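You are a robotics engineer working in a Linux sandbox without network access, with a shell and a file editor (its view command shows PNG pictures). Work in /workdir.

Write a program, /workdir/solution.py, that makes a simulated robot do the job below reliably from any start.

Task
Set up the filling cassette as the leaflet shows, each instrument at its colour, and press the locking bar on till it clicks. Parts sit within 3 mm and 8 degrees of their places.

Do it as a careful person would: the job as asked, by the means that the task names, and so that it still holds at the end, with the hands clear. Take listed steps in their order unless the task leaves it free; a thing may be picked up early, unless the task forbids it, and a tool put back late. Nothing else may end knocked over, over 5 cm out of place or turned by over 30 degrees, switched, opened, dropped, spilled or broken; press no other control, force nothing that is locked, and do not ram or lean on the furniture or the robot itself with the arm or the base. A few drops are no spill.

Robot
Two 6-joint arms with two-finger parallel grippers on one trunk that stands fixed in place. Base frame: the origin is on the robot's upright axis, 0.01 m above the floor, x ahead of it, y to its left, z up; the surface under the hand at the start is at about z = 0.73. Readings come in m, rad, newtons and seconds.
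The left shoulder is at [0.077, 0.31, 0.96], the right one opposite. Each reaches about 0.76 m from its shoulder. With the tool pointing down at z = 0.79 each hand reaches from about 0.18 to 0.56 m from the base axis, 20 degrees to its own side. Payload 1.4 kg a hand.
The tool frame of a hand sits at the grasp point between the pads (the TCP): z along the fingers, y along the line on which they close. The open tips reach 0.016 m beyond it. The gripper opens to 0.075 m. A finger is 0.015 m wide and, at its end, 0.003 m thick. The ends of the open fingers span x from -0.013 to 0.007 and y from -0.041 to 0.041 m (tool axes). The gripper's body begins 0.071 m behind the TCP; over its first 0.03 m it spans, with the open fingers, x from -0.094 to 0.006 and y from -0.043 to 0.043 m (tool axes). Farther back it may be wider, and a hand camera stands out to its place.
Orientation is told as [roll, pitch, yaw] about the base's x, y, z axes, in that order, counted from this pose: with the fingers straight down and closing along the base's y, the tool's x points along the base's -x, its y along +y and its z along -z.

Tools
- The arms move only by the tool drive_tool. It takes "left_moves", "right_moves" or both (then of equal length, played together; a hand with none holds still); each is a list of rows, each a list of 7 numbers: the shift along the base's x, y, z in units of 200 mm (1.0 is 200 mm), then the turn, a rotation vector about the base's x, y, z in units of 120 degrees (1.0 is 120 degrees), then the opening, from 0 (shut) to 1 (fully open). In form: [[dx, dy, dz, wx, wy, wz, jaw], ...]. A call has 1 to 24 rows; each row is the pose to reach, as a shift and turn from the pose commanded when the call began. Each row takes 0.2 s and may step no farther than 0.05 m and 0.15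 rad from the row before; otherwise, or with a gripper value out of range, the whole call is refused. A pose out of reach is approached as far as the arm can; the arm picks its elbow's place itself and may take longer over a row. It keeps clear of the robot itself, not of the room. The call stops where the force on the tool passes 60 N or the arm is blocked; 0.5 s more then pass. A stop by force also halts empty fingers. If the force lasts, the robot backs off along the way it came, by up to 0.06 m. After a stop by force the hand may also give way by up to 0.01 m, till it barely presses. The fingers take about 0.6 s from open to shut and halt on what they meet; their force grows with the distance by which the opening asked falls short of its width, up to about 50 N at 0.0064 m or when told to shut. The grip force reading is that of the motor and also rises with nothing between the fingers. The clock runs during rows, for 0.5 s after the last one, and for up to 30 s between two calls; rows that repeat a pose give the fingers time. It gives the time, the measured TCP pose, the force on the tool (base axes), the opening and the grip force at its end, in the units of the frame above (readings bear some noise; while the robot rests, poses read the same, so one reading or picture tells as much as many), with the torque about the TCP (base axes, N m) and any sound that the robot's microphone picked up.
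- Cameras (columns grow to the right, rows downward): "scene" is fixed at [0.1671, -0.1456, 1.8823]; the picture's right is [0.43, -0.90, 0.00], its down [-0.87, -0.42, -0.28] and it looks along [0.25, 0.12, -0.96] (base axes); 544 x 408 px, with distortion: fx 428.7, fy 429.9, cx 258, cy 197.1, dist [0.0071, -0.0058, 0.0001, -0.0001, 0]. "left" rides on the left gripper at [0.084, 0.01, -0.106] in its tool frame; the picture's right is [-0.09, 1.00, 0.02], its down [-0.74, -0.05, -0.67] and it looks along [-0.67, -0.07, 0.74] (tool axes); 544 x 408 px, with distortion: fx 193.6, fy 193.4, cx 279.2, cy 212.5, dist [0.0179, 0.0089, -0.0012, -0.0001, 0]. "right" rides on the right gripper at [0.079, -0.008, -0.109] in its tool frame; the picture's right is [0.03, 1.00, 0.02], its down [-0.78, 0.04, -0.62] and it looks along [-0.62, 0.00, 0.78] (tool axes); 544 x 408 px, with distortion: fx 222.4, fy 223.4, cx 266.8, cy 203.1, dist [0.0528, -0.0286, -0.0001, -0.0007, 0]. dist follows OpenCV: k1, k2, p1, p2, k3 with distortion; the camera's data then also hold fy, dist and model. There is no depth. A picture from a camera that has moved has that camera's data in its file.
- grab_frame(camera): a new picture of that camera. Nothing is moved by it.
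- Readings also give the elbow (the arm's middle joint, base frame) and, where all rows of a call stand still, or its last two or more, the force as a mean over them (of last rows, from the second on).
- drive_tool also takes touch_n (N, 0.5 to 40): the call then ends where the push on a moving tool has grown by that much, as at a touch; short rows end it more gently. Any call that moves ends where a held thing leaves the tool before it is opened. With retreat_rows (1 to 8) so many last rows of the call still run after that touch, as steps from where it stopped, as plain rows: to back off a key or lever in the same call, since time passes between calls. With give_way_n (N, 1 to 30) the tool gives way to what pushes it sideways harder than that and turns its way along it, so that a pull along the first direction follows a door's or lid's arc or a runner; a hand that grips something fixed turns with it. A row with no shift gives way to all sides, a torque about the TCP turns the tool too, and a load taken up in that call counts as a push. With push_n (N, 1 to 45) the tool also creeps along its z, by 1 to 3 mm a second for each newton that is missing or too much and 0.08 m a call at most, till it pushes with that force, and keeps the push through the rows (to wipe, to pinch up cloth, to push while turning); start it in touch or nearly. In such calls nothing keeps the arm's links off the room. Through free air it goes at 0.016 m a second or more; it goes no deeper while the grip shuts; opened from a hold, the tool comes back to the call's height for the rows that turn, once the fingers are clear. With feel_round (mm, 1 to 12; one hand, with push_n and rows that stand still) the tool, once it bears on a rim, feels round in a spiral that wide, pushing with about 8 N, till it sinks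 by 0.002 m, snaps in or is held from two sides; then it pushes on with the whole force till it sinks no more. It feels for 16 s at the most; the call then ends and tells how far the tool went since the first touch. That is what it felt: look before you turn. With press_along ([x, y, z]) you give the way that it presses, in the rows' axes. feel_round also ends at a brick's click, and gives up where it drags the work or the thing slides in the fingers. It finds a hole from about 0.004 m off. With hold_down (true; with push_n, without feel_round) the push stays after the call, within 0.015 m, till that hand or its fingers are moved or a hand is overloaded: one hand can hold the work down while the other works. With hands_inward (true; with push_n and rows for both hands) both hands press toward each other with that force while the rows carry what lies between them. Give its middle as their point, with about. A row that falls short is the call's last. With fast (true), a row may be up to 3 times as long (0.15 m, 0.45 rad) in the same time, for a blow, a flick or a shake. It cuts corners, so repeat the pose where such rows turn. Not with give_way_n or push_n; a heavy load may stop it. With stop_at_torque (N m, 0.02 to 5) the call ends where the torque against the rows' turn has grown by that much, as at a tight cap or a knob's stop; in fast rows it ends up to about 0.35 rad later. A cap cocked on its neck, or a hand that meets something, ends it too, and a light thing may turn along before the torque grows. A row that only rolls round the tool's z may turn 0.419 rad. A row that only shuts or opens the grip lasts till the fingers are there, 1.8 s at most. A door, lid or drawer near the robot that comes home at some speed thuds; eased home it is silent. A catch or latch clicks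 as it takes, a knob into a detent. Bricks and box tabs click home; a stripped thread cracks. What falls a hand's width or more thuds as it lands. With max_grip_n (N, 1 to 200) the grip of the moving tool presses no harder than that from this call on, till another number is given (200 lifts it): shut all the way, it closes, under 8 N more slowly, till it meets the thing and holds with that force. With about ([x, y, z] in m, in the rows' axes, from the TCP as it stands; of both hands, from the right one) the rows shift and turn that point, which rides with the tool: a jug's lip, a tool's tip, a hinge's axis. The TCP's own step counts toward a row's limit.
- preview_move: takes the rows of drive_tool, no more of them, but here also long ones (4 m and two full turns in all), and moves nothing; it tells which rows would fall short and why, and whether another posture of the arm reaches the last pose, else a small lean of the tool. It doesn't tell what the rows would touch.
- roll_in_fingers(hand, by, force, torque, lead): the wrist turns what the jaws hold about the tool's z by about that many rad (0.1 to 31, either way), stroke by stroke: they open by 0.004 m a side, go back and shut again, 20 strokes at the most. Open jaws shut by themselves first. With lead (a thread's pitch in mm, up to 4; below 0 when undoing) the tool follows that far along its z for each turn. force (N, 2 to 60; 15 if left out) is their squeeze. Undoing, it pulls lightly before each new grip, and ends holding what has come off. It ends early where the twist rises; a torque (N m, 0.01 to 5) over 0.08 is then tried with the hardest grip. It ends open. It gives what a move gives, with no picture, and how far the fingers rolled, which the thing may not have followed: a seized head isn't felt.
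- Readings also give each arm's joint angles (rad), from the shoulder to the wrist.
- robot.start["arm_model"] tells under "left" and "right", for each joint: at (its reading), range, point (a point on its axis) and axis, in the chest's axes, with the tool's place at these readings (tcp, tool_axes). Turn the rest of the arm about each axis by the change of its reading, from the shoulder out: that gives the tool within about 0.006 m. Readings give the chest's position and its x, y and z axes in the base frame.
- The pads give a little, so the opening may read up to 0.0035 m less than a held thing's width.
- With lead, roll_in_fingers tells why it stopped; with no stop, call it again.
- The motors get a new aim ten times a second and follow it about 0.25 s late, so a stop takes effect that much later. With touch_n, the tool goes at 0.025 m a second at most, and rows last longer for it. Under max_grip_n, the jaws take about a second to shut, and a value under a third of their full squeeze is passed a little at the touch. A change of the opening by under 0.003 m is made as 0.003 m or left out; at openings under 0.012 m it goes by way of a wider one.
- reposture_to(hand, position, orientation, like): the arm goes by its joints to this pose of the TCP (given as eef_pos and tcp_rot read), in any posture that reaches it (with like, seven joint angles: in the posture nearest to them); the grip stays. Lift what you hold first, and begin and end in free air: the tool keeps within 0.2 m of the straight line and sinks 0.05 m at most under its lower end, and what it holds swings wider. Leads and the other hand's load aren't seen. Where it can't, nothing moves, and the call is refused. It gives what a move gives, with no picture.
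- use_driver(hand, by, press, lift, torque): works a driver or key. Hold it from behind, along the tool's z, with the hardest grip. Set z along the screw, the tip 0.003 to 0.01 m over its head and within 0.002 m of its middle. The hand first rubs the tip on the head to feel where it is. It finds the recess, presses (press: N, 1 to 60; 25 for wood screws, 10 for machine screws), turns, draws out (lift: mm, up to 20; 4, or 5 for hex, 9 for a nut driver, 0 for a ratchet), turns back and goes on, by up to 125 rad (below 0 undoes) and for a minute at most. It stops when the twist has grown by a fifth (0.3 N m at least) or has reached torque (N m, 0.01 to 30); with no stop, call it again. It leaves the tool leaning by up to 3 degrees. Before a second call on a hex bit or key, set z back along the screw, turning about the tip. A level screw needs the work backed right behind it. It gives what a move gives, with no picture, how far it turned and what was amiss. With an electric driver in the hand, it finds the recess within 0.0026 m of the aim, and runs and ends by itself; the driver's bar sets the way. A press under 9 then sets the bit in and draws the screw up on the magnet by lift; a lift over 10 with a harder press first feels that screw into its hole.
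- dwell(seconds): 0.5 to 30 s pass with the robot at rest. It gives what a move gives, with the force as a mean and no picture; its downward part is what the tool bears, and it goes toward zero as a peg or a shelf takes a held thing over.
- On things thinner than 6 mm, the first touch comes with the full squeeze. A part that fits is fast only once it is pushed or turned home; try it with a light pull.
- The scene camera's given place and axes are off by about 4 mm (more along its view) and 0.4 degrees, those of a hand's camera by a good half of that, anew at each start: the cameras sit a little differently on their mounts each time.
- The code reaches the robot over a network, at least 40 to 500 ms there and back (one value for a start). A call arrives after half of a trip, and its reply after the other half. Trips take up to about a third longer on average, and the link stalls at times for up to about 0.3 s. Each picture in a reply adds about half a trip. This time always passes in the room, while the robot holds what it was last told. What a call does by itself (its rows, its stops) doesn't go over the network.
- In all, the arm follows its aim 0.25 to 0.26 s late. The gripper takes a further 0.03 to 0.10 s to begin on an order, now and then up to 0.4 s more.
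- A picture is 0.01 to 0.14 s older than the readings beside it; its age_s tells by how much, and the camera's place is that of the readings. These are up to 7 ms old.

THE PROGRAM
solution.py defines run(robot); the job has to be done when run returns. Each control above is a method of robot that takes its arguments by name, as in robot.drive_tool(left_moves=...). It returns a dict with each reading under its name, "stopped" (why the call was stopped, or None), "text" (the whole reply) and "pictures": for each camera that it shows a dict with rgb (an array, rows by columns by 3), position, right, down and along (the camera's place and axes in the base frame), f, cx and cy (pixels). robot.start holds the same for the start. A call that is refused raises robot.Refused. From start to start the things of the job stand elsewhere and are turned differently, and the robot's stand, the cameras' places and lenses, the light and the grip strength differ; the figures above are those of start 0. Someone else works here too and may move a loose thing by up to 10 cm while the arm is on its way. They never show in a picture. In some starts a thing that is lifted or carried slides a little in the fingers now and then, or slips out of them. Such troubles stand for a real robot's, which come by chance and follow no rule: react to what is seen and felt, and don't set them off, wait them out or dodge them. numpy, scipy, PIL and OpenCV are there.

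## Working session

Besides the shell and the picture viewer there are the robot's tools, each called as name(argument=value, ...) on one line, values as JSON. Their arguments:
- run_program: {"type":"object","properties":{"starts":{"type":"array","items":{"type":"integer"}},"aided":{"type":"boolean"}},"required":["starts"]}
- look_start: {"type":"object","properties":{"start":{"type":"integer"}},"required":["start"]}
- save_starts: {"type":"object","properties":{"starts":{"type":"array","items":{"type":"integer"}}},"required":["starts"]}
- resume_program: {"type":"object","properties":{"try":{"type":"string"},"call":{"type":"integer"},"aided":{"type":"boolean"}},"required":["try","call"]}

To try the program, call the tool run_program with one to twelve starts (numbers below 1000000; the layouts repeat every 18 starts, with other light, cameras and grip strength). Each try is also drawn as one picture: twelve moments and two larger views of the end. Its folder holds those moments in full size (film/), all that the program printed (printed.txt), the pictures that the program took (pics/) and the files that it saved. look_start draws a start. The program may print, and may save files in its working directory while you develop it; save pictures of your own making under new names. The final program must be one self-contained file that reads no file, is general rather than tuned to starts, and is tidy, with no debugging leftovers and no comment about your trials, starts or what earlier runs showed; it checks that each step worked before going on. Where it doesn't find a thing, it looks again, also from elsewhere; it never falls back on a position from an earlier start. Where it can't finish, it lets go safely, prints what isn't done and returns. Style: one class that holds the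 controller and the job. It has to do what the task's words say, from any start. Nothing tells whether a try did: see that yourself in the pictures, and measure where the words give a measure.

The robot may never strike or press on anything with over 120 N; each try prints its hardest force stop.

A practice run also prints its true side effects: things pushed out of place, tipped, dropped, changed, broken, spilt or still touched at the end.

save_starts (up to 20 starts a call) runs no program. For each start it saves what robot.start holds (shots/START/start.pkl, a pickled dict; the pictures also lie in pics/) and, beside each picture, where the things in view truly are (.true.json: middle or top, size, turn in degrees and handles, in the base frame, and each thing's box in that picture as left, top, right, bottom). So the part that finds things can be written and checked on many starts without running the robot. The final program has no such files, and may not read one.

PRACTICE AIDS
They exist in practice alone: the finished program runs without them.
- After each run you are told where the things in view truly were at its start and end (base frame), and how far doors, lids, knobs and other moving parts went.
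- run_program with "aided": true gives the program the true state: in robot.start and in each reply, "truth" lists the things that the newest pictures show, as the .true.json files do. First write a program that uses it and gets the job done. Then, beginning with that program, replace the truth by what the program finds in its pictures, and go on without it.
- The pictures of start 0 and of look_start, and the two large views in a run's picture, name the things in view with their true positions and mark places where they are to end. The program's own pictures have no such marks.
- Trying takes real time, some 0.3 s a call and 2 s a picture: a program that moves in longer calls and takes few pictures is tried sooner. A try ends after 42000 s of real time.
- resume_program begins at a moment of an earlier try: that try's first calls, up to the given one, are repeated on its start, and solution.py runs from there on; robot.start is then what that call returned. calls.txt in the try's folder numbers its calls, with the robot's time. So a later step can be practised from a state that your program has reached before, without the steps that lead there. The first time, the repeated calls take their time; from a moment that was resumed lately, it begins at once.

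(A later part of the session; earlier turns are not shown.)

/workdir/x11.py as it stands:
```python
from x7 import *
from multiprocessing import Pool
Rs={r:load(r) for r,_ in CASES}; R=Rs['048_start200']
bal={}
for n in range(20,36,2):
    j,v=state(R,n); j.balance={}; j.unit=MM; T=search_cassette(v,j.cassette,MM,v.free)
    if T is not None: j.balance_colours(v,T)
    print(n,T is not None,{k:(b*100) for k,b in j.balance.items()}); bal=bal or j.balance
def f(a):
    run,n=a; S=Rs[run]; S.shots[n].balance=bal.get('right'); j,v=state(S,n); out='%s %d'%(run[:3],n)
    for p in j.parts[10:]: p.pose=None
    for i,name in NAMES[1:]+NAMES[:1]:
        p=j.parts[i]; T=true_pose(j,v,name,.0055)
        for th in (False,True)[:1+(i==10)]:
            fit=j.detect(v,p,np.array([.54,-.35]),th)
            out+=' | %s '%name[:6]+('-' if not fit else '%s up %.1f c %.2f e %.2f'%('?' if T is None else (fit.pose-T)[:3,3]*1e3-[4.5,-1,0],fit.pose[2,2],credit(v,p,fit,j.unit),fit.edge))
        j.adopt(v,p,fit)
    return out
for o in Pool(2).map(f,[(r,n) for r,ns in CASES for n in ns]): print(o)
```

```bash
cd /workdir && cat src/3b_job.py
```

```text
    # ------------------------------------------------------------ keeping track of things

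    def seat(self, part):
        return self.cassette @ pose(part.place * self.unit) @ turn("z", part.yaw)

    def solids(self, part, T=None):
        return [apply(part.pose if T is None else T, solid * self.unit) for solid in part.kind.solids]

    def foot(self, part, T):
        return apply(T, part.kind.shape.corners * self.unit)[:, 2].min()

    def others(self, part=None):
        return [other for other in self.parts if other is not part and other.pose is not None]

    def screens(self, part):
        """Everything that may hide some of this part."""
        return self.others(part) + [Record(pose=self.cassette, kind=PATTERN.kind)]

    def over_cassette(self, T):
        return (abs((inv(self.cassette) @ T)[:2, 3]) < OUTLINE * self.unit).all()

    def offset(self, part, T, goal):
        """The largest distance, sideways and in height, of the part's ends from where they should be."""
        points = part.kind.ends * self.unit
        error = min((apply(T @ option, points) - apply(goal, points) for option in part.turns[:2]), key=norm)
        return norm(error[:, :2], axis=1).max(), abs(error[:, 2]).max()

    def move_cassette(self, found):
        """Takes a new pose for the cassette and for all that lies in it."""
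        held = [arm.held for arm in self.arms.values()]
        for part in self.others():
            if self.over_cassette(part.pose) and not any(part is other for other in held):
                part.pose = found @ inv(self.cassette) @ part.pose
        self.cassette = found

    def sight_cassette(self, view):
        """Measures the cassette's pose anew, as this hand in this posture sees it."""
        level = self.levelled(self.cassette, self.table + FLOOR_HEIGHT * self.unit)
        for guess, shift in ((self.cassette, 0.0025), (level, 0.002), (level, 0.005)):
            found = track_cassette(view, guess, shift, self.unit, self.others())
            log('    cassette', None if found is None else difference(found, self.cassette) * 1e3)  #dev
            if found is not None:
                return self.move_cassette(found)
        self.astray = True
        raise RuntimeError("the cassette is not where it was")

    def regain_cassette(self):
        """Finds the cassette after it has been moved."""
        hand = HANDS[int(self.cassette[1, 3] + self.chance.normal(0, 0.05) > 0)]
        self.park(HANDS[hand == HANDS[0]])
        self.arms[hand].jaw = 1.0
        self.move_cassette(self.levelled(self.find_cassette(hand)[1], self.table + FLOOR_HEIGHT * self.unit))
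        self.astray = False

    def at_rest(self, part, T, limit=0.03):
        """The pose with a tilt under the limit taken out; an instrument's roll is taken as none."""
        if part.kind is HANDLE:
            slope = np.arcsin(T[2, 0]) if abs(T[2, 0]) > limit else 0.0
            return pose(T[:3, 3], rot(UP * np.arctan2(T[1, 0], T[0, 0])) @ rot(-ACROSS * slope))
        index = abs(T[2, :3]).argmax()
        lean = np.cross(T[:3, index] * np.sign(T[2, index]), UP)
        middle = pose(part.kind.shape.points.mean(0) * self.unit)
        return nudged(T @ middle, np.r_[0, 0, 0, lean]) @ inv(middle) if norm(lean) < limit else T

    def grounded(self, view, part, T):
        """The pose, drawn toward the camera till the part does not reach into the cassette's floor or the table."""
        floor = self.cassette if self.over_cassette(T) else pose(UP * (self.table - 0.5 * MM))
        sight = view.camera[:3, 3] - T[:3, 3]
        return pose(sight / sight[2] * max(-self.foot(part, inv(floor) @ T), 0)) @ T

    def fit(self, view, part, guess, frame, spread):
        """A fit of a lying part, with what its outline leaves open settled by other signs; or None."""
        fit = fit_part(view, part, guess, frame, spread, self.unit, self.screens(part))
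        if fit and part.kind is STAND:
            fit.pose = by_the_burs(view, fit.pose, self.unit)
        if fit and len(part.turns) > 2:
            fit.pose = right_way_round(view, part, fit.pose, self.unit)
        if fit and part.kind.long:
            shift = by_the_ends(view, part, fit.pose, self.unit) @ inv(fit.pose)
            if norm(shift[:3, 3]) > 4 * MM:
                other = fit_part(view, part, shift @ fit.pose, shift @ frame, spread, self.unit, self.screens(part))
                fit = max(fit, other, key=merit)
        log_fit(view, part, guess, fit)  #dev
        return fit

    def refit(self, view, part, guess, shift, depth, tilt=0.005, ease=0.0):
        """A convincing fit of a lying part within about this shift, depth and tilt of a guess; or None."""
        guess = self.at_rest(part, guess)
        corners = part.kind.shape.corners * self.unit
        yaw = 1e-4 if len(part.turns) > 2 and abs(guess[2, 2]) > 0.9 else min(shift / corners.max(), 0.15)
        frame = guess if part.kind is HANDLE else pose(apply(guess, corners.mean(0)))
        spread = np.diag([shift, shift, 0, 1e-4 if part.kind is HANDLE else tilt, tilt, yaw])
        eye = apply(inv(frame), view.camera[:3, 3])
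        spread[2, :3] = depth * eye / norm(eye)
        fit = self.fit(view, part, guess, frame, spread)
        return fit if convincing(part, fit, ease) and not self.belied(view, part, fit.pose) else None

    def belied(self, view, part, T):
        """Whether things show that a part at this pose would hide: a rail's teeth, or the slots behind the holder."""
        if part.kind is not HOLDER:
            return part.kind is RAIL and T[2, 2] < -0.7 and teeth_show(view, T, self.unit)
        if "floor" not in view.maps:
            spread = np.diag([0.002] * 3 + [0.005] * 3)
            view.maps["floor"] = fit_part(view, PATTERN, self.cassette, view.tool, spread, self.unit, self.others(part))
        if view.maps["floor"] is None:
            return False
        edges, eye = view.maps["floor"].edges, apply(inv(T), view.camera[:3, 3]) / self.unit
        behind = hidden(part.kind.shape, eye, apply(inv(T), edges.points) / self.unit) * edges.weights
        return behind @ agreement(*match_edges(view, edges)) > 0.34 * (behind.sum() + 6)

    def locate(self, view, part, just_seen=False):
        """Measures the pose of a lying part from close by. Unless it was just seen, it may also lie in another way."""
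        shift, ease = (0.0015, 0.13) if just_seen else (0.004, 0.03)
        before, level = part.pose, self.at_rest(part, part.pose, 0.7)
        depth = 0.0015 + 1.5 * shift
        fits = [self.refit(view, part, level, shift, depth, ease=ease)]
        if not fits[0] or fits[0].edge < 0.6 or not np.allclose(level, self.at_rest(part, before)):
            fits += [self.refit(view, part, level, 2 * shift, depth),
                     self.refit(view, part, before, shift, depth, 30 * shift, ease)]
            if not just_seen and any(fits) and part.kind is not HANDLE:
                fits.append(self.detect(view, part, before[:2, 3], True, 0.04))
        best = fits[np.argmax([merit(fit) - 0.05 * rank for rank, fit in enumerate(fits)])]
        if best is None:
            part.last, part.pose = before if part.last is None else part.last, None
            raise RuntimeError(f"the {part.name} is not where it was")
        if len(part.turns) > 2 and best.pose[:2, 2] @ before[:2, 2] < -0.4:
            best.pose = right_way_round(view, part, end_for_end(part, best.pose, self.unit), self.unit)
        part.last = part.pose = self.grounded(view, part, best.pose)

    def judge(self, view, part, leeway):
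        """Looks whether a part is in its seat; it counts as seated within the leeway of its place."""
        seat = self.seat(part)
        spreads = [np.diag([0.002, 0.0015, rise, 15 * rise, 15 * rise, 0.015]) for rise in (0.00005, 0.003)]
        fit, loose = (self.fit(view, part, seat, seat, spread) for spread in spreads)
        inside = convincing(part, fit) and (abs((inv(seat) @ fit.pose)[:3, 3]) < [0.007, 0.003, 0.003]).all()
        if inside and loose and loose.edge > fit.edge + 0.06:
            inside = self.offset(part, loose.pose, seat)[1] < 0.0035
        part.seated = inside and norm((inv(seat) @ fit.pose)[:2, 3] * [1, part.kind is not HANDLE]) < leeway
        log('  JUDGE', view.n, part.name, part.seated, fit and untwist(inv(seat) @ fit.pose)[:3] * 1e3, fit and '%.2f' % fit.edge)  #dev
        if inside:
            part.pose = fit.pose
        return inside

    def detect(self, view, part, around, thorough, radius=0.4):
        """The best fit of a part within a radius of a place, or None; if thorough, also a toppled or doubtful one."""
        best, lead = None, -np.inf
        levels = [16, 3, 30][:2 + thorough] if part.kind is HANDLE else [5, 22][:1 + (thorough and part.kind.long)]
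        heights = self.table + np.array(levels) * self.unit
        starts = [T for rest in part.kind.rests[:None if thorough or part.kind.long else 1] for height in heights
                  for T in part_candidates(view, part, rest, np.r_[around, height], self.unit)]
        for T in starts:
            away = norm(T[:2, 3] - around)
            for tilt in (0.005, 0.15)[:1 + thorough] if away < radius else ():
                fit = self.refit(view, part, T, 0.004 if part.kind.long else 0.0055, 0.004 + 0.03 * tilt, tilt)
                if fit and fit.share > 0.5 and self.possible(part, fit.pose):
                    score = credit(view, part, fit, self.unit) - 0.7 * tilt
                    score -= 0.1 * sum(norm((fit.pose - mirage)[:2, 3]) < 0.025 for mirage in part.mirages)
                    if score > -0.2 * thorough and score - away > lead:
                        best, lead = fit, score - away
        return best if best and (thorough or best.share > 0.7) else None

    def possible(self, part, T):
        """Whether a part could lie at this pose: about on the table, within reach, and not where another part is."""
        middle = apply(T, part.kind.shape.corners.mean(0) * self.unit)
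        for other in self.others(part):
            corners, own = other.kind.shape.corners, apply(inv(other.pose), middle) / self.unit
            margin = 10 if other.colour == part.colour or not (part.kind.long or other.kind.long) else 2
            if (abs(own - np.clip(own, corners.min(0), corners.max(0)))).sum() < margin:
                return False
        reach = min(norm((middle - shoulder(hand))[:2]) for hand in HANDS)
        return reach < 0.72 and -0.008 < self.foot(part, T) - self.table < 0.04

    def adopt(self, view, part, fit):
        """Takes a fit as the part's pose. The mirror counts as found only when it shows at which end its head is."""
        part.pose = fit and self.grounded(view, part, self.at_rest(part, fit.pose))
        if fit and len(part.turns) == 1:
            lead = mirror_lead(view, part.pose, self.unit)
            lead += 0 if part.last is None else 0.06 * part.pose[:3, 0] @ part.last[:3, 0]
            log('    mirror', lead)  #dev
            part.pose = None if abs(lead) < 0.04 else part.pose @ turn("z", 0 if lead > 0 else 180)
        if part.pose is not None: log('  found', view.n, part.name, part.pose[:3, 3] * 1e3, part.pose[2, :3])  #dev

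    def look_at(self, aim, away, heading=0):
        """A picture of a place on the table by the hand that gets there best; None if neither does."""
        poses, costs = [], []
        for yaw in range(-90, 91, 15):
            for pitch in range(-20, 31, 10):
                T = pose(aim) @ turn("z", yaw) @ turn("y", -pitch) @ DOWN
                poses.append(T @ pose(np.array([0.33, 0, -0.94]) * away - [0.08, 0, -0.11]))
                too_low = poses[-1][2, 3] < self.table + 0.08
                costs.append(abs(pitch + 5) / 20 + abs(yaw - heading) / 60 + 100 * too_low)
        costs = np.array([costs + reach_cost(hand, np.array(poses)) for hand in HANDS])
        costs += [[norm(self.tool(hand)[:2, 3] - aim[:2])] for hand in HANDS]
        if costs.min() > 100:
            return None
        side, index = np.unravel_index(costs.argmin(), costs.shape)
        self.bring_in(HANDS[side], poses[index])
        return self.look(HANDS[side])

    def confirm(self, first, part, least):
        """Looks at a find from another side too, and keeps the pose with most credit in both, if that is enough."""
        found, heading = part.pose, np.degrees(np.arctan2(-first.tool[0, 1], first.tool[1, 1]))
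        second = self.look_at(found[:3, 3], 0.19, heading - np.copysign(55, heading))
        if second:
            rival = self.detect(second, part, found[:2, 3], True, 0.04)
            pairs = []
            for T in (found, rival.pose) if rival else (found,):
                for tilt in (0.005, 0.1):
                    fit = self.refit(first, part, T, 0.003, 0.006, tilt, 0.03)
                    pairs.append((fit, self.refit(second, part, fit.pose if fit else T, 0.003, 0.006, tilt, 0.03)))
            credits = [credit(first, part, a, self.unit) + credit(second, part, b, self.unit)
                       - (10 * distance(a.pose, b.pose, 0.01) if a and b else 0.05) for a, b in pairs]
            log('  confirm', second.n, np.round(credits, 2).tolist())  #dev
            a, b = pairs[np.argmax(credits)] if max(credits) > least else (None, None)
            self.adopt(second if b else first, part, b or a)
        part.mirages += [] if part.colour in HUES else [found]

    def search(self, part):
        """Looks where the part was last, or beside its fellows, and from there on over the table."""
        fellows = [other for other in self.parts if (other.kind is HANDLE) == (part.kind is HANDLE)]
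        places = [np.array([x, y]) for x in (0.3, 0.42, 0.54) for y in np.arange(-0.54, 0.5, 0.17)]
        lost, visited = part.last is not None, []
        part.lost_at = part.last if part.lost_at is None or not part.mirages else part.lost_at
        for count in range(16):
            near = [other.pose[:2, 3] for other in fellows if other.pose is not None and not other.seated]
            likely = self.cassette[:2, 3] + ([0, 0.3] if part.kind is HANDLE else [0.02, -0.32])
            likely = (part.lost_at if count else part.last)[:2, 3] if lost else np.mean(near, 0) if near else likely
            fresh = [p for p in [likely + [x, 0] for x in (0, 0.07, -0.075)] + places
                     if all(norm((p - seen) * [1, 0.6]) > 0.05 for seen in visited)]
            place = min(fresh or places, key=lambda p: norm(p - likely))
            visited.append(place)
            away = 0.27 if part.kind is HANDLE and (count or not lost) else 0.22
            view = self.look_at(np.r_[place, self.table + 0.02], away, self.chance.normal(0, 30) * (count > 1))
            log(' search', part.name, place * 1e3)  #dev
            thorough = lost or count > 2
            if view and lost:
                self.survey(view, part, place)
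            for other in sorted(fellows if view else (), key=lambda fellow: fellow.colour not in HUES):
                if other.pose is None:
                    self.adopt(view, other, self.detect(view, other, place, other is part and thorough))
            if part.pose is not None and thorough:
                self.confirm(view, part, -0.2 - 0.01 * count)
            if part.pose is not None:
                return
        part.last, part.mirages = part.lost_at, []
        raise RuntimeError(f"the {part.name} was not found")

    def survey(self, view, part, place):
        """Measures anew the loose parts that lie around a part's place."""
        for other in self.others(part):
            if not other.seated and norm(other.pose[:2, 3] - place) < 0.08:
                fit = self.refit(view, other, other.pose, 0.003, 0.005, ease=0.03)
                if fit and fit.share > 0.5:
                    other.pose = self.at_rest(other, fit.pose)
                doubtful = not fit or other.kind is STAND and fit.edge < 0.55
                if doubtful and outline(view, other.kind.shape, other.pose, self.unit, ()).share > 0.7:
                    rival = self.detect(view, other, other.pose[:2, 3], other.colour in HUES, 0.12)
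                    if merit(rival) > merit(fit) + 0.1:
                        self.adopt(view, other, rival)

    # ------------------------------------------------------------ planning

    def obstacles(self, part):
        solids = [apply(self.cassette, solid * self.unit) for solid in CASSETTE]
        return solids + [solid for other in self.others(part) for solid in self.solids(other)]

    def empty_slots(self):
        """The poses in which instruments lay in the drying tray."""
        return [T for kind, T in self.vacated if kind is HANDLE and T[2, 3] > self.table + 0.013]

    def room(self, part, T, slack=0):
        """What stands around a part at this pose, with an ample margin and a tight one, less the slack in mm."""
        foot, middle = self.foot(part, T), T[:3, 3]
        ground = min(foot, self.table + 0.007)
        solids = [box((-1, 2), (-1, 1), (ground,))] + self.obstacles(part)
        if part.kind is HANDLE and foot > self.table + 0.009 and not self.over_cassette(T):
            slot = next((S for S in self.empty_slots() if abs((inv(S) @ T)[1, 3]) < 0.016), self.at_rest(part, T))
            solids += [apply(slot, rib * self.unit) for rib in RACK_RIBS]
        tight = cv2.erode(relief(middle, solids, MM), None, iterations=2 * slack) - slack * MM
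        return Record(middle=middle, reliefs=[np.maximum(tight, ground), relief(middle, solids, 4.5 * MM)])

    def best_move(self, part, start, goals, boldness=0.0):
        """The best hand, grip and end pose for carrying a part from a start to one place; or None."""
        tools, widths, costs = grips(part.kind, start, self.unit)
        costs = costs + boldness * self.chance.random(len(costs))
        ends = goals[:, None] @ tools
        total = np.array([costs + reach_cost(hand, start @ tools) + reach_cost(hand, ends) for hand in HANDS])
        total += lean_cost(start @ tools) + lean_cost(ends)
        usable = np.isfinite(total).any((0, 1))
        if not usable.any():
            return None
        room = self.room(part, start, self.slack)
        for play, cost in ((PLAY, 0), (PLAY / 2, 3)):
            crowded = cost + crowding(room, start @ tools[usable], widths[usable] + 2 * play)
            if np.isfinite(crowded).any():
                break
        total[..., usable] += crowded
        h, t, g = np.unravel_index(np.argsort(total, None)[:1500], total.shape)
        total = total[h, t, g] + crowding(self.room(part, goals[0]), ends[t, g], widths[g] + 2 * PLAY)
        i = total.argmin()
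        move = Record(hand=HANDS[h[i]], grip=tools[g[i]], width=widths[g[i]], opening=widths[g[i]] + 2 * play,
                      goal=goals[t[i]], cost=total[i])
        return move if np.isfinite(move.cost) else None

    def stopovers(self, part):
        """Free places where a part can be set down in order to take it anew."""
        size = part.kind.shape.corners.max()
        spots = [T for kind, T in self.vacated if (kind is HANDLE) == (part.kind is HANDLE)
                 and kind.shape.corners.max() > 0.7 * size]
        if not part.kind.long:
            spots += [T @ pose(ALONG * x) for kind, T in self.vacated if kind is RAIL for x in (-0.06, 0.06)]
        if part.kind is RAIL and abs(part.pose[2, 2]) < 0.7:
            spots += [self.cassette @ pose(np.array([x, 0, 19]) * self.unit) @ turn("z", 90) for x in (-76, -24, 54)]
        if part.kind is RAIL and part.pose[2, 2] < 0.7:
            spots += [self.cassette @ pose(np.array([-24, y, 0]) * self.unit) for y in (-19, 19)]
        if part.kind is HANDLE:
            spots += [self.seat(other) for other in self.parts if other.kind is HANDLE]
            spots += [self.cassette @ pose(np.array([-24, 0, 5]) * self.unit)]
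        elif not self.over_cassette(part.pose):
            spots += [self.upright(part, part.pose)]
        points = (part.kind.shape.points[::7] * [1, 0.8, 0] + [0, 0, 3]) * self.unit
        solids = self.obstacles(part)
        return [T for T in spots if intrusion(relief(T[:3, 3], solids, 0.2 * MM), T[:3, 3], apply(T, points)) < 0]

    def upright(self, part, T):
        """The pose in which a part would stand where it lies."""
        return self.levelled(T, self.foot(part, T))

    def tipped_up(self, part, lying, spot):
        """Poses over a spot from which a part that lay so, let go, falls a quarter turn nearer to upright."""
        R, poses = lying[:3, :3], []
        axis = np.cross(R[:, 2], UP) if R[2, 2] > -0.7 else R[:, 0]
        angle = np.arccos(R[2, 2]) if R[2, 2] > -0.7 else np.pi / 2
        standing = rot(axis / norm(axis) * angle) @ R
        heading = np.arctan2(spot[1, 0], spot[0, 0]) - np.arctan2(standing[1, 0], standing[0, 0])
        falls_easily = part.kind is BAR or part.kind is RAIL and R[2, 2] < -0.7
        for yaw in heading + np.radians((0, 180) if part.kind.long else range(0, 360, 30)):
            for tilt in np.radians([25, 35, 42] if falls_easily else [23, 28, 31] if part.kind.long else [12, 24]):
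                T = pose(spot[:3, 3], rot(UP * yaw) @ rot(axis / norm(axis) * (angle - tilt)) @ R)
                poses.append(raised(T, spot[2, 3] - self.foot(part, T)))
        return np.array(poses)

    def laid_ready(self, part, spot):
        """Poses on a spot in which a toppled part lies as now: if long, along it, else with its top to the robot."""
        lying = resting(part.kind, pose(R=self.at_rest(part, part.pose, 0.5)[:3, :3]), self.unit)
        axis, wanted = (lying[:, 0], spot[:, 0]) if part.kind.long else (lying[:, 2], -ALONG)
        angle = np.degrees(np.arctan2(wanted[1], wanted[0]) - np.arctan2(axis[1], axis[0]))
        yaws = (0, 180) if part.kind.long else range(-80, 81, 32)
        return np.array([pose(spot[:3, 3]) @ turn("z", angle + yaw) @ lying for yaw in yaws])

    def relaying(self, part, spots, boldness):
        """The move that lays a toppled part where it can best be tipped up; or None."""
        moves = []
        for spot in spots:
            for goal in self.laid_ready(part, spot):
                move = self.best_move(part, part.pose, goal[None], boldness)
                if move and distance(goal, part.pose, 0.05) > 0.015:
                    then = self.best_move(part, goal, self.tipped_up(part, goal, spot))
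                    move.cost += then.cost if then else 20
                    moves.append(move)
        return min(moves, key=lambda option: option.cost, default=None)

    def plan(self, part, boldness):
        """The next move that brings the part to its seat, or nearer to it; or None."""
        seats = self.seat(part) @ np.array(part.turns)
        toppled = part.kind is not HANDLE and part.pose[2, 2] < 0.7
        best = final = self.best_move(part, part.pose, seats, boldness)
        spots = self.stopovers(part) if best is None or best.cost > 4.5 else []
        for spot in spots:
            goals = self.tipped_up(part, part.pose, spot) if toppled else spot @ np.array(part.kind.turns)
            first = self.best_move(part, part.pose, goals, boldness)
            second = first and self.best_move(part, spot if toppled else first.goal, seats)
            if second and (best is None or first.cost + second.cost + 2 < best.cost):
                best = first
                best.cost += second.cost + 2
        if toppled and best is None:
            best = self.relaying(part, spots, boldness)
        if best:
            best.final, best.guided = best is final, self.over_cassette(best.goal)
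            best.relative = inv(self.cassette) @ best.goal
        return best
```

```bash
cd /workdir && cat src/3c_job.py
```

```text
    # ------------------------------------------------------------ taking

    def near_seat(self, part):
        return max(self.offset(part, part.pose, self.seat(part))) < 0.008

    def approach(self, part, boldness):
        """Brings a hand over the part and measures it there; gives the move."""
        for _ in range(3):
            move = self.plan(part, boldness)
            if move is None:
                self.make_room(part)
                self.slack = min(self.slack + 1, 4)
                raise RuntimeError(f"no grip brings the {part.name} to its place")
            log('PLAN', self.robot.n, part.name, move.hand, angles(part.pose @ move.grip), '>', angles(move.goal @ move.grip), 'cost %.1f' % move.cost, apply(move.grip, PAD) * 1e3, '' if move.final else move.goal[:3, 3] * 1e3)  #dev
            planned = part.pose @ move.grip
            self.bring_in(move.hand, raised(planned, 0.055))
            view = self.look(move.hand)
            if self.over_cassette(part.pose):
                self.sight_cassette(view)
            move.inside = self.near_seat(part) and self.judge(view, part, 0)
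            if not move.inside:
                self.locate(view, part)
            self.survey(view, part, part.pose[:2, 3])
            grasp = part.pose @ move.grip
            crowded = crowding(self.room(part, part.pose, self.slack), grasp[None], np.array([move.opening]))
            if distance(grasp, planned, 0.05) < 0.01 and np.isfinite(crowded):
                return move
        raise RuntimeError(f"the {part.name} could not be measured")

    def gaps(self, part, T, half):
        """The ways from a part's points to a level rectangle with these half sides."""
        points = apply(inv(T) @ part.pose, part.kind.shape.points * self.unit)[:, :2]
        return (np.clip(points, -half * self.unit, half * self.unit) - points) @ T[:3, :2].T

    def make_room(self, part):
        """Draws the cassette or the drying tray a little away from a part that lies against it."""
        empty = self.empty_slots()
        racked = [other for other in self.others(part) if other.kind is HANDLE and not self.over_cassette(other.pose)]
        options = [(WALL, self.gaps(part, self.cassette, OUTLINE))]
        options += [(RIB, self.gaps(part, T, RACK_OUTLINE)) for T in empty + [other.pose for other in racked]]
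        fixture, gaps = min(options, key=lambda pair: norm(pair[1].mean(0)) + self.dragged.count(pair[0].name) // 2)
        if self.over_cassette(part.pose) or norm(gaps, axis=1).min() > 0.02 or norm(gaps.mean(0)) < MM:
            return
        if fixture is WALL:
            walls = [self.cassette @ pose(ACROSS * y * self.unit) for y in (-93, 93)]
            change = self.drag(WALL, walls, gaps.mean(0))
            return self.move_cassette(change @ self.cassette)
        change = self.drag(RIB, empty, gaps.mean(0))
        self.vacated = [(kind, change @ T if kind is HANDLE else T) for kind, T in self.vacated]
        for other in racked:
            other.pose = change @ other.pose

    def drag(self, fixture, places, way):
        """Grips a wall or a rib at the best of these places, and draws it a little this way; gives the shift."""
        change = pose(way * [1, 1, 0] / norm(way[:2]) * 0.014)
        moves = [move for T in places if (move := self.best_move(fixture, T, (change @ T)[None]))]
        if not moves or self.dragged.count(fixture.name) > 1:
            return np.eye(4)
        move = min(moves, key=lambda option: option.cost)
        hand, grip = move.hand, inv(change @ self.cassette) @ move.goal @ move.grip
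        log('ROOM', self.robot.n, fixture.name, hand, angles(self.cassette @ grip), change[:3, 3] * 1e3)  #dev
        self.bring_in(hand, raised(self.cassette @ grip, 0.035))
        if fixture is WALL:
            self.sight_cassette(self.look(hand))
        self.set_jaw(hand, move.opening)
        if not self.close_on(hand, self.cassette @ grip, 0.016):
            return np.eye(4)
        self.dragged.append(fixture.name)
        start = self.tool(hand)
        for _ in range(9):
            if norm((self.tool(hand) - start)[:2, 3]) < 0.013:
                self.shift(hand, 0.35 * untwist(change))
        self.steer(hand, self.tool(hand), 0)
        log('  dragged', difference(self.tool(hand), start) * 1e3, self.gap(hand), self.reply[hand + '_contact_force']); self.look(hand)  #dev
        return pose((self.tool(hand) - start)[:3, 3] * [1, 1, 0])

    def close_on(self, hand, grasp, above):
        """Lowers the open fingers from this height to a grasp, and shuts them; tells whether they got there."""
        self.settle(hand, raised(grasp, above), 0.001)
        self.sink(hand, raised(grasp, 0.0005))
        if self.reply[hand + "_contact_force"][2] < 20:
            self.settle(hand, grasp, 0.0009)
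        log('   at grasp', difference(self.tool(hand), grasp) * 1e3)  #dev
        arrived = self.tool(hand)[2, 3] < grasp[2, 3] + 0.003
        if arrived:
            self.set_jaw(hand, 0, max_grip_n=GRIP_FORCE)
        return arrived

    def pick(self, part, move):
        hand, planned = move.hand, part.pose @ move.grip
        self.set_jaw(hand, move.opening)
        tip = apply(planned, gripper_points(move.width))[:, 2].min()
        above = np.vstack(self.solids(part))[:, 2].max() - tip + 0.005
        self.move(hand, raised(planned, above + 0.002), step=0.015)
        if move.inside:
            self.sight_cassette(self.look(hand))
        else:
            self.locate(self.look(hand), part, just_seen=True)
        grasp = part.pose @ move.grip
        if distance(grasp, planned, 0.04) > 0.0075:
            raise RuntimeError(f"the {part.name} has moved")
        if not self.close_on(hand, grasp, above):
            self.let_go(hand)
            self.make_room(part)
            raise RuntimeError("the fingers met something on their way down")
        log('   gap %.1f' % ((self.gap(hand) - move.width) * 1e3), self.reply[hand + '_grip_force'])  #dev
        if abs(self.gap(hand) - move.width + MM) > 3.5 * MM:
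            raise RuntimeError(f"the {part.name} is not in the fingers")
        view = self.look(hand)
        if move.inside:
            self.sight_cassette(view)
        part.last, part.mirages, self.slack = part.pose, [], 0
        self.take_hold(view, part, move.grip)
        if not self.over_cassette(part.last) and not any(norm(T - part.last) < 0.02 for _, T in self.vacated):
            self.vacated.append((part.kind, self.at_rest(part, part.last) if part.kind is HANDLE
                                 else self.upright(part, part.last)))

    def fit_held(self, view, slide, pivot):
        """A fit of the held part, which may have slid and turned in the fingers by about this much; or None."""
        arm = self.arms[view.name]
        part, guess = arm.held, view.tool @ arm.anchor
        spread = np.diag([slide, 0.3 * min(slide, 0.002), slide, 0.01, pivot, 0.01])
        fit = fit_part(view, part, guess, view.tool @ pose(PAD), spread, self.unit, self.screens(part))
        log_fit(view, part, guess, fit)  #dev
        return fit if convincing(part, fit) else None

    def take_hold(self, view, part, grip):
        """Notes how a part sits in the fingers. A rail shrinks in the grip, so its distance stays as it was."""
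        arm = self.arms[view.name]
        hold = inv(view.tool) @ part.pose
        hold = pose(-ACROSS * apply(hold @ grip, PAD)[1]) @ hold
        arm.held, arm.anchor, arm.lifted = part, hold, False
        for slide in (0.003 if part.kind is RAIL else 0.002, 0.001):
            fit = self.fit_held(view, slide, 0.05 if part.kind is RAIL else 0.017)
            arm.anchor = inv(view.tool) @ fit.pose if fit else arm.anchor
        sight = (PAD - arm.mount[:3, 3]) / norm(PAD - arm.mount[:3, 3])
        farther = sight @ (apply(hold @ grip, PAD) - apply(arm.anchor @ grip, PAD))
        arm.bias = pose(sight * (farther if part.kind is RAIL else part.kind.looms * MM))
        arm.hold = arm.bias @ arm.anchor

    def sight_held(self, view):
        """Measures how the part sits in the fingers. The farther it seems to have slid, the better that must fit."""
        arm = self.arms[view.name]
        best = self.fit_held(view, 0.0008, 0.017)
        for slide in (0.003, 0.009):
            fit = self.fit_held(view, slide, 25 * slide)
            if fit and (not best or fit.edge > best.edge + 0.05):
                slid = max(self.offset(arm.held, fit.pose, view.tool @ arm.anchor))
                if merit(fit) - 15 * min(slid, 0.015) > max(merit(best) + 0.07, 0.6):
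                    best, arm.anchor = fit, inv(view.tool) @ fit.pose
                    log('   SLID', view.n)  #dev
        arm.hold = arm.bias @ (inv(view.tool) @ best.pose if best else arm.anchor)
        arm.held.pose = view.tool @ arm.hold

    # ------------------------------------------------------------ setting down

    def carry(self, hand, goal, height):
        """Takes the held part to this height over a goal, just clear of everything; higher if it may tip."""
        arm = self.arms[hand]
        part, here, there = arm.held, self.tool(hand), goal @ inv(arm.hold)
        lever = norm((apply(part.pose, part.kind.shape.corners.mean(0) * self.unit) - apply(here, PAD))[:2])
        top = max(solid[:, 2].max() for solid in self.obstacles(part)) + np.clip(1.8 * lever, 0.012, 0.04)
        load = np.vstack(self.solids(part, arm.hold) + gripper_hulls(self.gap(hand)))
        up, down = (max(top - apply(T, load)[:, 2].min(), 0.014, least) for T, least in ((here, 0), (there, height)))
        arm.lifted = True
        self.move(hand, raised(here, 0.012), step=0.006)
        self.move(hand, raised(here, up), raised(there, down), raised(there, height), step=0.025)

    def measure(self, move):
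        """Sees the held part and the cassette in one picture, and from that the pose that the part is to end in."""
        part = self.arms[move.hand].held
        if self.gap(move.hand) < 0.5 * move.width:
            raise RuntimeError(f"the {part.name} has slipped out")
        view = self.look(move.hand)
        self.sight_held(view)
        if move.guided:
            self.sight_cassette(view)
            move.goal = self.cassette @ move.relative
        if len(part.turns) > 2 and move.goal[2, 2] > 0.999:
            spin = inv(move.goal) @ part.pose
            move.goal = move.goal @ pose(R=rot(UP * np.arctan2(spin[1, 0], spin[0, 0])))
        log('   error', view.n, untwist(inv(move.goal) @ part.pose) * 1e3)  #dev

    def align(self, move, aside, tolerance):
        """Steers the held part till it hangs at this offset from its goal."""
        arm = self.arms[move.hand]
        for count in range(4):
            sideways, vertical = self.offset(arm.held, arm.held.pose, pose(aside) @ move.goal)
            if sideways < tolerance * (1 + 0.2 * count) and vertical < 0.0028:
                return
            target = pose(aside) @ move.goal @ inv(arm.hold)
            if joints(move.hand, target)[1] < 0:
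                raise RuntimeError(f"the {arm.held.name} has turned too far in the fingers")
            self.settle(move.hand, target, 0.75 * tolerance)
            self.measure(move)

    def lower(self, part, move):
        """Carries the part to its goal and lowers it; where it meets an edge, lifts it and tries a little aside."""
        hand, arm, entry = move.hand, self.arms[move.hand], part.kind.entry * self.unit
        self.carry(hand, move.goal, entry + 0.016)
        for aside in np.outer([0, 0, 1.5, -1.5, 3, -3], self.tool(hand)[:3, 0] * [MM, MM, 0]):
            self.measure(move)
            self.align(move, UP * (entry + 0.004) + aside, part.kind.aim * MM if move.guided else 2 * MM)
            self.sink(hand, pose(aside) @ move.goal @ inv(arm.hold))
            self.measure(move)
            sideways, vertical = self.offset(part, part.pose, move.goal)
            log('   down %.1f %.1f' % (sideways * 1e3, vertical * 1e3), self.reply[hand + '_contact_force'])  #dev
            if vertical < entry - 0.0028 or self.clicked or not move.final:
                arm.lifted = False
                return
            self.shift(hand, np.r_[0, 0, entry + 0.006, 0, 0, 0])
        raise RuntimeError(f"the {part.name} does not go in")

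    def put(self, part, move):
        """Sets the held part down where the move ends. One that is in its seat already need not be lifted."""
        if not (move.final and move.inside and (part.kind is HANDLE or part.kind is BAR)):
            self.lower(part, move)
        if part.kind is BAR and move.final:
            self.press(move.hand)
        elif part.kind is HANDLE and move.final:
            self.centre(move)
        self.let_go(move.hand)

    def centre(self, move):
        """Moves an instrument along its notches, just off their bottom, till it will come to lie midway."""
        arm = self.arms[move.hand]
        toward_camera = pose(0.7 * self.tool(move.hand)[:3, 0] * [MM, MM, 0])
        for count in range(4):
            seat = self.seat(arm.held)
            along, across, high = (inv(seat) @ toward_camera @ arm.held.pose)[:3, 3]
            if abs(along) < 0.0007 + 0.0001 * count and high < 0.003:
                return
            self.steer(move.hand, pose(seat[:3, :3] @ [-along, -across / 2, 0.0015 - high]) @ self.tool(move.hand), 0.8)
            self.measure(move)

    def push(self, hand, start, force, rows):
        """Pushes down from a commanded pose. The wrist turns against its lean, so that the work is not shoved away."""
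        command, q = self.arms[hand].command, joints(hand, start)[0]
        braced = q + [0, 0, 0, 0.006 * force * (np.pi - q[1:4].sum()), 0, 0]
        change = difference(nudged(start, difference(chain(hand, braced)[0], chain(hand, q)[0])), command)
        poses = [nudged(command, change * min(2 * (k + 1) / rows, 1)) for k in range(rows)]
        self.drive(hand, poses, push_n=force, press_along=[0, 0, -1])

    def press(self, hand):
        """Pushes down, harder each time, till the click is heard; then takes the push off."""
        arm, start = self.arms[hand], self.arms[hand].command
        self.set_jaw(hand, 0, max_grip_n=200)
        for force in (8, 18, 30, 45):
            if not self.clicked:
                self.push(hand, start, force, 8)
                log('   pressed', force, self.reply[hand + '_contact_force'], difference(self.read(hand), arm.command) * 1e3)  #dev
        for depth in () if self.clicked else (0.004, 0.004, -0.008):
            self.shift(hand, np.r_[0, 0, -depth, 0, 0, 0])
            log('   pressed', 50, self.reply[hand + '_contact_force'], difference(self.read(hand), arm.command) * 1e3)  #dev
        self.push(hand, start, 2, 12)
        arm.doubt = 1.0
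        log('   after', self.reply[hand + '_contact_force'], difference(self.read(hand), arm.command) * 1e3); self.look(hand)  #dev

    def let_go(self, hand):
        """Opens the fingers a little and lifts the hand clear."""
        arm = self.arms[hand]
        arm.held = None
        if arm.jaw == 0:
            self.set_jaw(hand, self.gap(hand) + 2 * PLAY + MM)
        if self.tool(hand)[2, 3] < self.table + 0.07:
            self.shift(hand, np.r_[0, 0, 0.015, 0, 0, 0])
            self.move(hand, raised(self.tool(hand), 0.04))
            log('   clear', difference(self.read(hand), arm.command) * 1e3)  #dev

    def back_out(self, hand):
        """After a setback: a part that is still carried goes back where it came from, and the hand lets go."""
        arm = self.arms[hand]
        with suppress(RuntimeError):
            if arm.held and arm.lifted and self.gap(hand) > 0.004:
                self.carry(hand, arm.held.last, 0.008)
                self.shift(hand, np.r_[0, 0, -0.008, 0, 0, 0], touch_n=8)
        for _ in range(2):
            with suppress(RuntimeError):
                return self.let_go(hand)

    # ------------------------------------------------------------ the steps

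    def inspect(self, place, heading=0):
        """A picture from above of a place in the cassette, with the cassette measured in it."""
        aim = apply(self.cassette, np.array([place[0], place[1], 15]) * self.unit)
        view = self.look_at(aim, 0.19, heading) or self.look_at(aim, 0.26, heading)
        if view is None:
            raise RuntimeError("the cassette is out of reach")
        self.sight_cassette(view)
        return view

    def verify(self, part, leeway):
        """Looks how a part sits. Edges behind it can make it seem lifted, so two looks from the sides outvote one."""
        view = self.inspect(part.place)
        if self.judge(view, part, leeway):
            return
        self.locate(view, part)
        for heading in self.chance.normal([-45, 45], 12) if self.near_seat(part) else ():
            self.judge(self.inspect(part.place, heading), part, leeway)
            if not part.seated:
                return

    def attempt(self, part, boldness, leeway):
        """One move of a part toward its seat, and a look at how it sits."""
        if self.astray:
            self.regain_cassette()
        if part.pose is None:
            self.search(part)
        move = self.approach(part, boldness)
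        self.clicked = False
        self.pick(part, move)
        self.put(part, move)
        part.last = part.pose
        if move.final:
            self.verify(part, leeway)

    def install(self, part):
        """Brings a part to its seat, in as many moves as it takes."""
        count, setbacks = 0, []
        while not part.seated:
            if count > 14 or len(setbacks) > 8:
                raise RuntimeError(setbacks[-1] if setbacks else f"the {part.name} does not come to sit in its place")
            try:
                self.attempt(part, 0.3 * len(setbacks) + 0.1 * count, min(part.kind.leeway + 0.1 * count, 2.7) * MM)
            except RuntimeError as error:
                log('SETBACK', self.robot.n, error)  #dev
                setbacks.append(str(error))
                for hand in HANDS:
                    self.back_out(hand)
                if part.pose is not None:
                    part.last, part.pose = part.pose, None
            if part.kind is BAR:
                part.seated = self.clicked
            count += 1

    def review(self):
        """Looks over the whole cassette: is each part still in its seat?"""
        spots = np.array([-76, 28, 110])
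        for x in spots:
            if self.astray:
                self.regain_cassette()
            view = self.inspect([x, 0])
            for part in self.parts:
                if part.seated and x == spots[abs(spots - part.place[0]).argmin()]:
                    self.judge(view, part, (1.7 if part.kind is HANDLE else 2.6) * MM)

    def assemble(self):
        """The leaflet's steps. The bar goes on only when all else is seen in its seat."""
        contents = self.parts[:-1]
        self.calibrate()
        for part in self.parts:
            with suppress(RuntimeError):
                if part.pose is None:
                    self.search(part)
        for _ in range(3):
            for part in contents:
                self.install(part)
            with suppress(RuntimeError):
                self.review()
                if all(part.seated for part in contents):
                    break
        for part in self.parts:
            self.install(part)

    def run(self):
        try:
            self.assemble()
            print("The cassette is set up, and the locking bar has clicked.")
        except (RuntimeError, self.robot.Refused) as error:
            print(f"Stopped: {error}. Not done: {', '.join(part.name for part in self.parts if not part.seated)}.")
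        for hand in HANDS:
            with suppress(RuntimeError, self.robot.Refused):
                self.back_out(hand)
                self.park(hand)


def run(robot):
    CassetteJob(robot).run()
```

```bash
cd /workdir && cat x7.py && cat rec.py && cat dev/base.py dev/full.py && ls runs | tail -20 && nproc
```

```text
from rec import *
# fits at the true places in the dazzled pictures
G = pose([.469, .002, 0]) @ turn('z', -80)
def true_pose(j,v,name,z):
    t=thing(v,name)
    if t is None: return None
    return j.levelled(j.cassette,0)@inv(G)@pose([*t['centre'][:2],j.table+z])@turn('z',t['yaw'])
CASES=[('048_start200',[36,42,44,46,48,50,52,54,56,58,64,84,86,108,110]),('049_start200',[36,38,40,42,44,47]),('050_start200',[44,52,56,66,323,336,358])]
NAMES=((10,'pellet'),(11,'liner cup'),(12,'red bur'),(13,'locking'))
if __name__=='__main__':
  for i,name in NAMES:
    for run,ns in CASES:
        R=load(run)
        for n in ns:
            j,v=state(R,n)
            for p in j.parts: p.pose=None
            p=j.parts[i]; T=true_pose(j,v,name,.0055)
            if T is None: continue
            if i==12: T=T@turn('z',0)
            fit=fit_part(v,p,T,pose(T[:3,3]),np.diag([.003,.003,.001,.005,.005,.02]),j.unit,[])
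            if fit: print(name,run[:3],n,difference(fit.pose,T)[:3]*1e3,'sh %.2f e %.2f t %.2f f %.2f'%(fit.share,fit.edge,fit.tint,fit.fill),convincing(p,fit),'credit %.2f'%credit(v,p,fit,j.unit), 'flip' if i==11 and right_way_round(v,p,fit.pose,j.unit)[2,2]<0 else '', getattr(v,'shine',''))
import os,sys; os.environ['OFFLINE']='1'
from job import *
import pickle,glob,time
from tomo import stack
np.set_printoptions(precision=1,suppress=True,linewidth=200)
def load(run):
    d=sorted(glob.glob(f'runs/{run}*'))[0]; R=Record(**pickle.load(open(d+'/rec.pkl','rb'))); R.dir=d; return R
MEND=[300,228]
def view(R,n):
    v=copy.copy(R.shots[n]); v.clipped=np.clip((v.rgb.astype(np.float32)-MEND[1])/(252-MEND[1]),0,1); v.glare=.24*('start200' in R.dir and v.name=='right'); v.washed=v.glare*v.clipped.mean(-1); v.rgb=(v.rgb.astype(np.float32)+MEND[0]*v.glare*v.clipped)*(1 if v.balance is None else v.balance); v.free=np.unpackbits(v.free).reshape(408,544).astype(np.float32); v.maps={}; return v
def state(R,n):
    v=view(R,n); j=CassetteJob.__new__(CassetteJob); j.unit=R.unit; j.table=R.table; j.vacated=[]; j.slack=0; j.cassette=v.cassette; j.parts=make_parts(); j.arms=copy.deepcopy(R.arms); j.robot=Record(n=n); j.chance=np.random.default_rng(0)
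    for p,(T,s) in zip(j.parts,v.parts): p.pose,p.seated=T,s
    if v.held: a=j.arms[v.name]; a.held=j.parts[v.held[0]]; a.hold=v.held[1]
    return j,v
def thing(v,name):
    L=[t for t in v.truth if t['name'].startswith(name)]; return L[0] if L else None
def pic(v,marks=(),k=1.5,crop=(0,0,544,240)):
    x0,y0,x1,y1=crop; im=cv2.resize(np.clip(v.rgb[y0:y1,x0:x1,::-1],0,255).astype(np.uint8),None,fx=k,fy=k,interpolation=cv2.INTER_CUBIC)
    for px,c in marks:
        for p in px: cv2.circle(im,tuple(np.round(((p-[x0,y0]+.5)*k-.5)*8).astype(int).tolist()),5,c,-1,cv2.LINE_AA,3)
    im=np.ascontiguousarray(im[::-1,::-1]); cv2.putText(im,str(v.n),(4,18),0,.6,(0,255,255),2); return im
def sheet(ims,cols=2,name='a'): cv2.imwrite(f'v/{name}.png',stack([ims[i:i+cols] for i in range(0,len(ims),cols)]))
if __name__=='__main__':
    R=load(sys.argv[1]); ns=[min(R.shots,key=lambda m:abs(m-int(n))) for n in sys.argv[2:]]; big=len(ns)<=6
    sheet([pic(view(R,n),k=1.5 if big else 1) for n in ns],2 if big else 3)


# ======== development only
import pickle, time, os, copy
np.set_printoptions(precision=1, suppress=True, linewidth=200)
LOG = open('log.txt', 'a', buffering=1) if not os.environ.get('OFFLINE') else None if os.environ.get('V') else open(os.devnull, 'w')
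def log(*a): print(*a, file=LOG)
class Tap:
    def __init__(s, robot): s.r = robot; s.start = robot.start; s.Refused = robot.Refused; s.n = 0; s.rec = []; s.truth = []
    def __getattr__(s, name):
        def f(**k):
            r = getattr(s.r, name)(**k); s.n += 1; s.rec.append((name, k, r))
            if name == 'grab_frame': s.truth = r.get('truth') or []
            if r.get('stopped'): log('  STOPPED', s.n, r['stopped'])
            for key in r:
                if 'sound' in key or 'hear' in key: log('  SOUND', s.n, key, r[key])
            return r
        return f
def log_fit(view, part, guess, fit):
    if fit is None: log('    fit', getattr(view, 'n', ''), part.name, None)
    else: log('    fit', getattr(view, 'n', ''), part.name, difference(fit.pose, guess) * 1e3, 'sh %.2f e %.2f t %.2f f %.2f' % (fit.share, fit.edge, fit.tint, fit.fill), '' if convincing(part, fit) else 'NO')
def angles(T):
    y = T[:3, 1]; yaw = np.arctan2(-y[0], y[1]); roll = np.arcsin(y[2]); L = (rot(UP * yaw) @ rot(ALONG * roll)).T @ T[:3, 2]
    return 'yaw %.0f pitch %.0f roll %.0f' % tuple(np.degrees([yaw, np.arctan2(L[0], -L[2]), roll]))
import traceback
def run(robot):
    tap = Tap(robot); j = CassetteJob(tap); t = time.time(); shots = {}
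    look = j.look
    def spy(camera):
        v = look(camera); w = copy.copy(v); w.maps = {}; w.clipped = None; w.rgb = tap.rec[-1][2]['pictures'][camera]['rgb']; w.free = np.packbits(v.free > .5)
        w.balance = j.balance.get(camera); w.truth = tap.truth; w.cassette = j.cassette; w.parts = [(p.pose, p.seated) for p in j.parts]
        a = j.arms.get(camera); w.held = None if not a or not a.held else (next(i for i, p in enumerate(j.parts) if p is a.held), a.hold); w.gap = a and j.gap(camera); w.command = a and a.command
        shots[v.n] = w; return v
    j.look = spy
    try: j.run()
    except Exception: log(traceback.format_exc()); print(traceback.format_exc()[-600:] if 'Enough' not in traceback.format_exc() else '')
    j.look('scene')
    print('real %.0f s, %d calls, %d pictures, not seated:' % (time.time() - t, tap.n, len(shots)), [p.name for p in j.parts if not p.seated])
    calls = [(n, k, {a: b for a, b in r.items() if a not in ('pictures', 'truth')}) for n, k, r in tap.rec]
    pickle.dump(dict(shots=shots, calls=calls, unit=j.unit, table=j.table, vacated=[T for _, T in j.vacated], arms={h: Record(**{**vars(a), 'held': None}) for h, a in j.arms.items()}), open('rec.pkl', 'wb'))
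046_start135
046_start136
046_start137
046_start138
046_start168
047_start200
047_start201
047_start202
047_start203
047_start204
047_start205
047_start206
047_start207
047_start208
047_start209
047_start210
047_start216
048_start200
049_start200
050_start200
2
```

```bash
cd /workdir && time python3 x11.py 2>&1 | tail -50
```

```text
20 True {}
22 True {}
24 True {}
26 True {}
28 True {}
30 True {}
32 True {}
34 True {}
048 36 | liner  [ 3.6  0.6 -3.8] up 1.0 c 0.29 e 0.55 | red bu - | lockin - | pellet - | pellet -
048 42 | liner  [ 3.4  0.1 -3.3] up 1.0 c 0.22 e 0.49 | red bu - | lockin [-15.6  -9.5   5.4] up -0.0 c 0.10 e 0.43 | pellet - | pellet -
048 44 | liner  [ 2.1 -0.3 -2.4] up 1.0 c 0.10 e 0.46 | red bu - | lockin - | pellet - | pellet -
048 46 | liner  [ 3.3  1.5 -5. ] up 1.0 c 0.41 e 0.58 | red bu [-0.9  0.1  3.2] up 1.0 c 0.62 e 0.63 | lockin - | pellet - | pellet -
048 48 | liner  [ 3.2 -2.8 -4. ] up 1.0 c 0.33 e 0.55 | red bu [0.6 0.  0.2] up 1.0 c 0.69 e 0.59 | lockin - | pellet - | pellet -
048 50 | liner  [ 1.2 -3.1 -4. ] up 1.0 c 0.35 e 0.54 | red bu [-1.5 -0.1  2.1] up 1.0 c 0.52 e 0.57 | lockin - | pellet - | pellet -
048 52 | liner  [ 4.9 -1.1 -5.5] up 1.0 c 0.37 e 0.54 | red bu [ 0.4 -0.4  1.9] up 1.0 c 0.74 e 0.71 | lockin - | pellet - | pellet -
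048 54 | liner  [ 1.9 -0.9 -3.9] up 1.0 c 0.41 e 0.59 | red bu [-1.2 -0.9  2.9] up 1.0 c 0.69 e 0.67 | lockin [ 1.1 -2.5 -3.1] up 1.0 c 0.22 e 0.49 | pellet [ 1.6 -1.3 -1.9] up 1.0 c 0.01 e 0.50 | pellet [ 1.6 -1.3 -1.9] up 1.0 c 0.01 e 0.50
048 56 | liner  [ 3.  -1.6 -2.6] up 1.0 c 0.27 e 0.51 | red bu - | lockin - | pellet - | pellet -
048 58 | liner  - | red bu [-0.4 -0.9  0. ] up 1.0 c 0.79 e 0.64 | lockin [ 0.1 -1.5  0.3] up 1.0 c 0.28 e 0.47 | pellet - | pellet -
048 64 | liner  - | red bu - | lockin - | pellet [-0.  -2.1  2.7] up 1.0 c 0.40 e 0.54 | pellet [-0.  -2.1  2.7] up 1.0 c 0.40 e 0.54
048 84 | liner  [ 2.3 -3.5 -3.9] up 1.0 c 0.34 e 0.54 | red bu [-0.4 -0.2  0.3] up 1.0 c 0.64 e 0.55 | lockin [-0.6 -0.9 -0. ] up 1.0 c 0.23 e 0.48 | pellet - | pellet -
048 86 | liner  [ 9.9  4.1 -3.8] up 1.0 c 0.24 e 0.58 | red bu - | lockin - | pellet - | pellet -
048 108 | liner  [ 2.7  2.6 -2.5] up 1.0 c 0.16 e 0.49 | red bu - | lockin [-16.8  -6.9   5.6] up -0.0 c 0.22 e 0.52 | pellet - | pellet -
048 110 | liner  [ 9.7  3.6 -4.4] up 1.0 c 0.20 e 0.55 | red bu - | lockin - | pellet - | pellet -
049 36 | liner  [-0.3  0.3  0.8] up 1.0 c 0.41 e 0.63 | red bu - | lockin - | pellet [ 3.2  0.2 -2.1] up 1.0 c 0.19 e 0.50 | pellet [ 3.2  0.2 -2.1] up 1.0 c 0.19 e 0.50
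049 38 | liner  [1.4 0.1 0.1] up 1.0 c 0.35 e 0.58 | red bu - | lockin - | pellet - | pellet [-4.2 -4.2  5.5] up 1.0 c -0.02 e 0.49
049 40 | liner  [13.5 20.1 24.1] up -1.0 c 0.04 e 0.45 | red bu [ 0.9  2.2 -0.5] up 1.0 c 0.59 e 0.63 | lockin - | pellet - | pellet [ 2.2 -0.6 -0.2] up 1.0 c -0.13 e 0.41
049 42 | liner  [13.8 20.1 24.7] up -1.0 c 0.04 e 0.45 | red bu [1.3 2.3 0. ] up 1.0 c 0.58 e 0.60 | lockin - | pellet - | pellet -
049 44 | liner  - | red bu - | lockin - | pellet [-2.6  0.9  4.5] up 1.0 c 0.38 e 0.56 | pellet [-2.6  0.9  4.5] up 1.0 c 0.38 e 0.56
049 47 | liner  [-0.2  1.8  0.6] up 1.0 c 0.23 e 0.53 | red bu - | lockin - | pellet [-1.7  1.5  2.9] up 1.0 c 0.46 e 0.59 | pellet [-1.7  1.5  2.9] up 1.0 c 0.46 e 0.59
050 44 | liner  [ 1.6  0.5 -4. ] up 1.0 c 0.39 e 0.56 | red bu [-1.3  0.4  2. ] up 1.0 c 0.55 e 0.62 | lockin [-0.6 -0.  -0.2] up 1.0 c 0.16 e 0.48 | pellet - | pellet [ 1.4  0.7 -0.9] up 1.0 c -0.10 e 0.45
050 52 | liner  - | red bu - | lockin - | pellet - | pellet -
050 56 | liner  - | red bu [-250.6 -326.    12.4] up -0.0 c 0.02 e 0.37 | lockin - | pellet [-1.2 -2.7  3.1] up 1.0 c 0.04 e 0.51 | pellet [-4.9 -3.9  6.4] up 1.0 c 0.25 e 0.55
050 66 | liner  - | red bu - | lockin - | pellet - | pellet -
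050 323 | liner  [ 15.7 -16.7  24.5] up -1.0 c 0.01 e 0.41 | red bu - | lockin [-2.7  5.4 -1.1] up 1.0 c 0.24 e 0.55 | pellet - | pellet -
050 336 | liner  - | red bu - | lockin - | pellet - | pellet -
050 358 | liner  [ 17.1 -17.6  24.5] up -1.0 c 0.05 e 0.43 | red bu - | lockin [-2.7  7.  -1. ] up 1.0 c 0.18 e 0.52 | pellet - | pellet -
real	5m24.212s
user	10m6.528s
sys	0m18.770s
```

```bash
cd /workdir && cp solution_v11.py solution.py && python3 rec.py 048_start200 42 48 54 84 && echo ok
```

```text
ok
```

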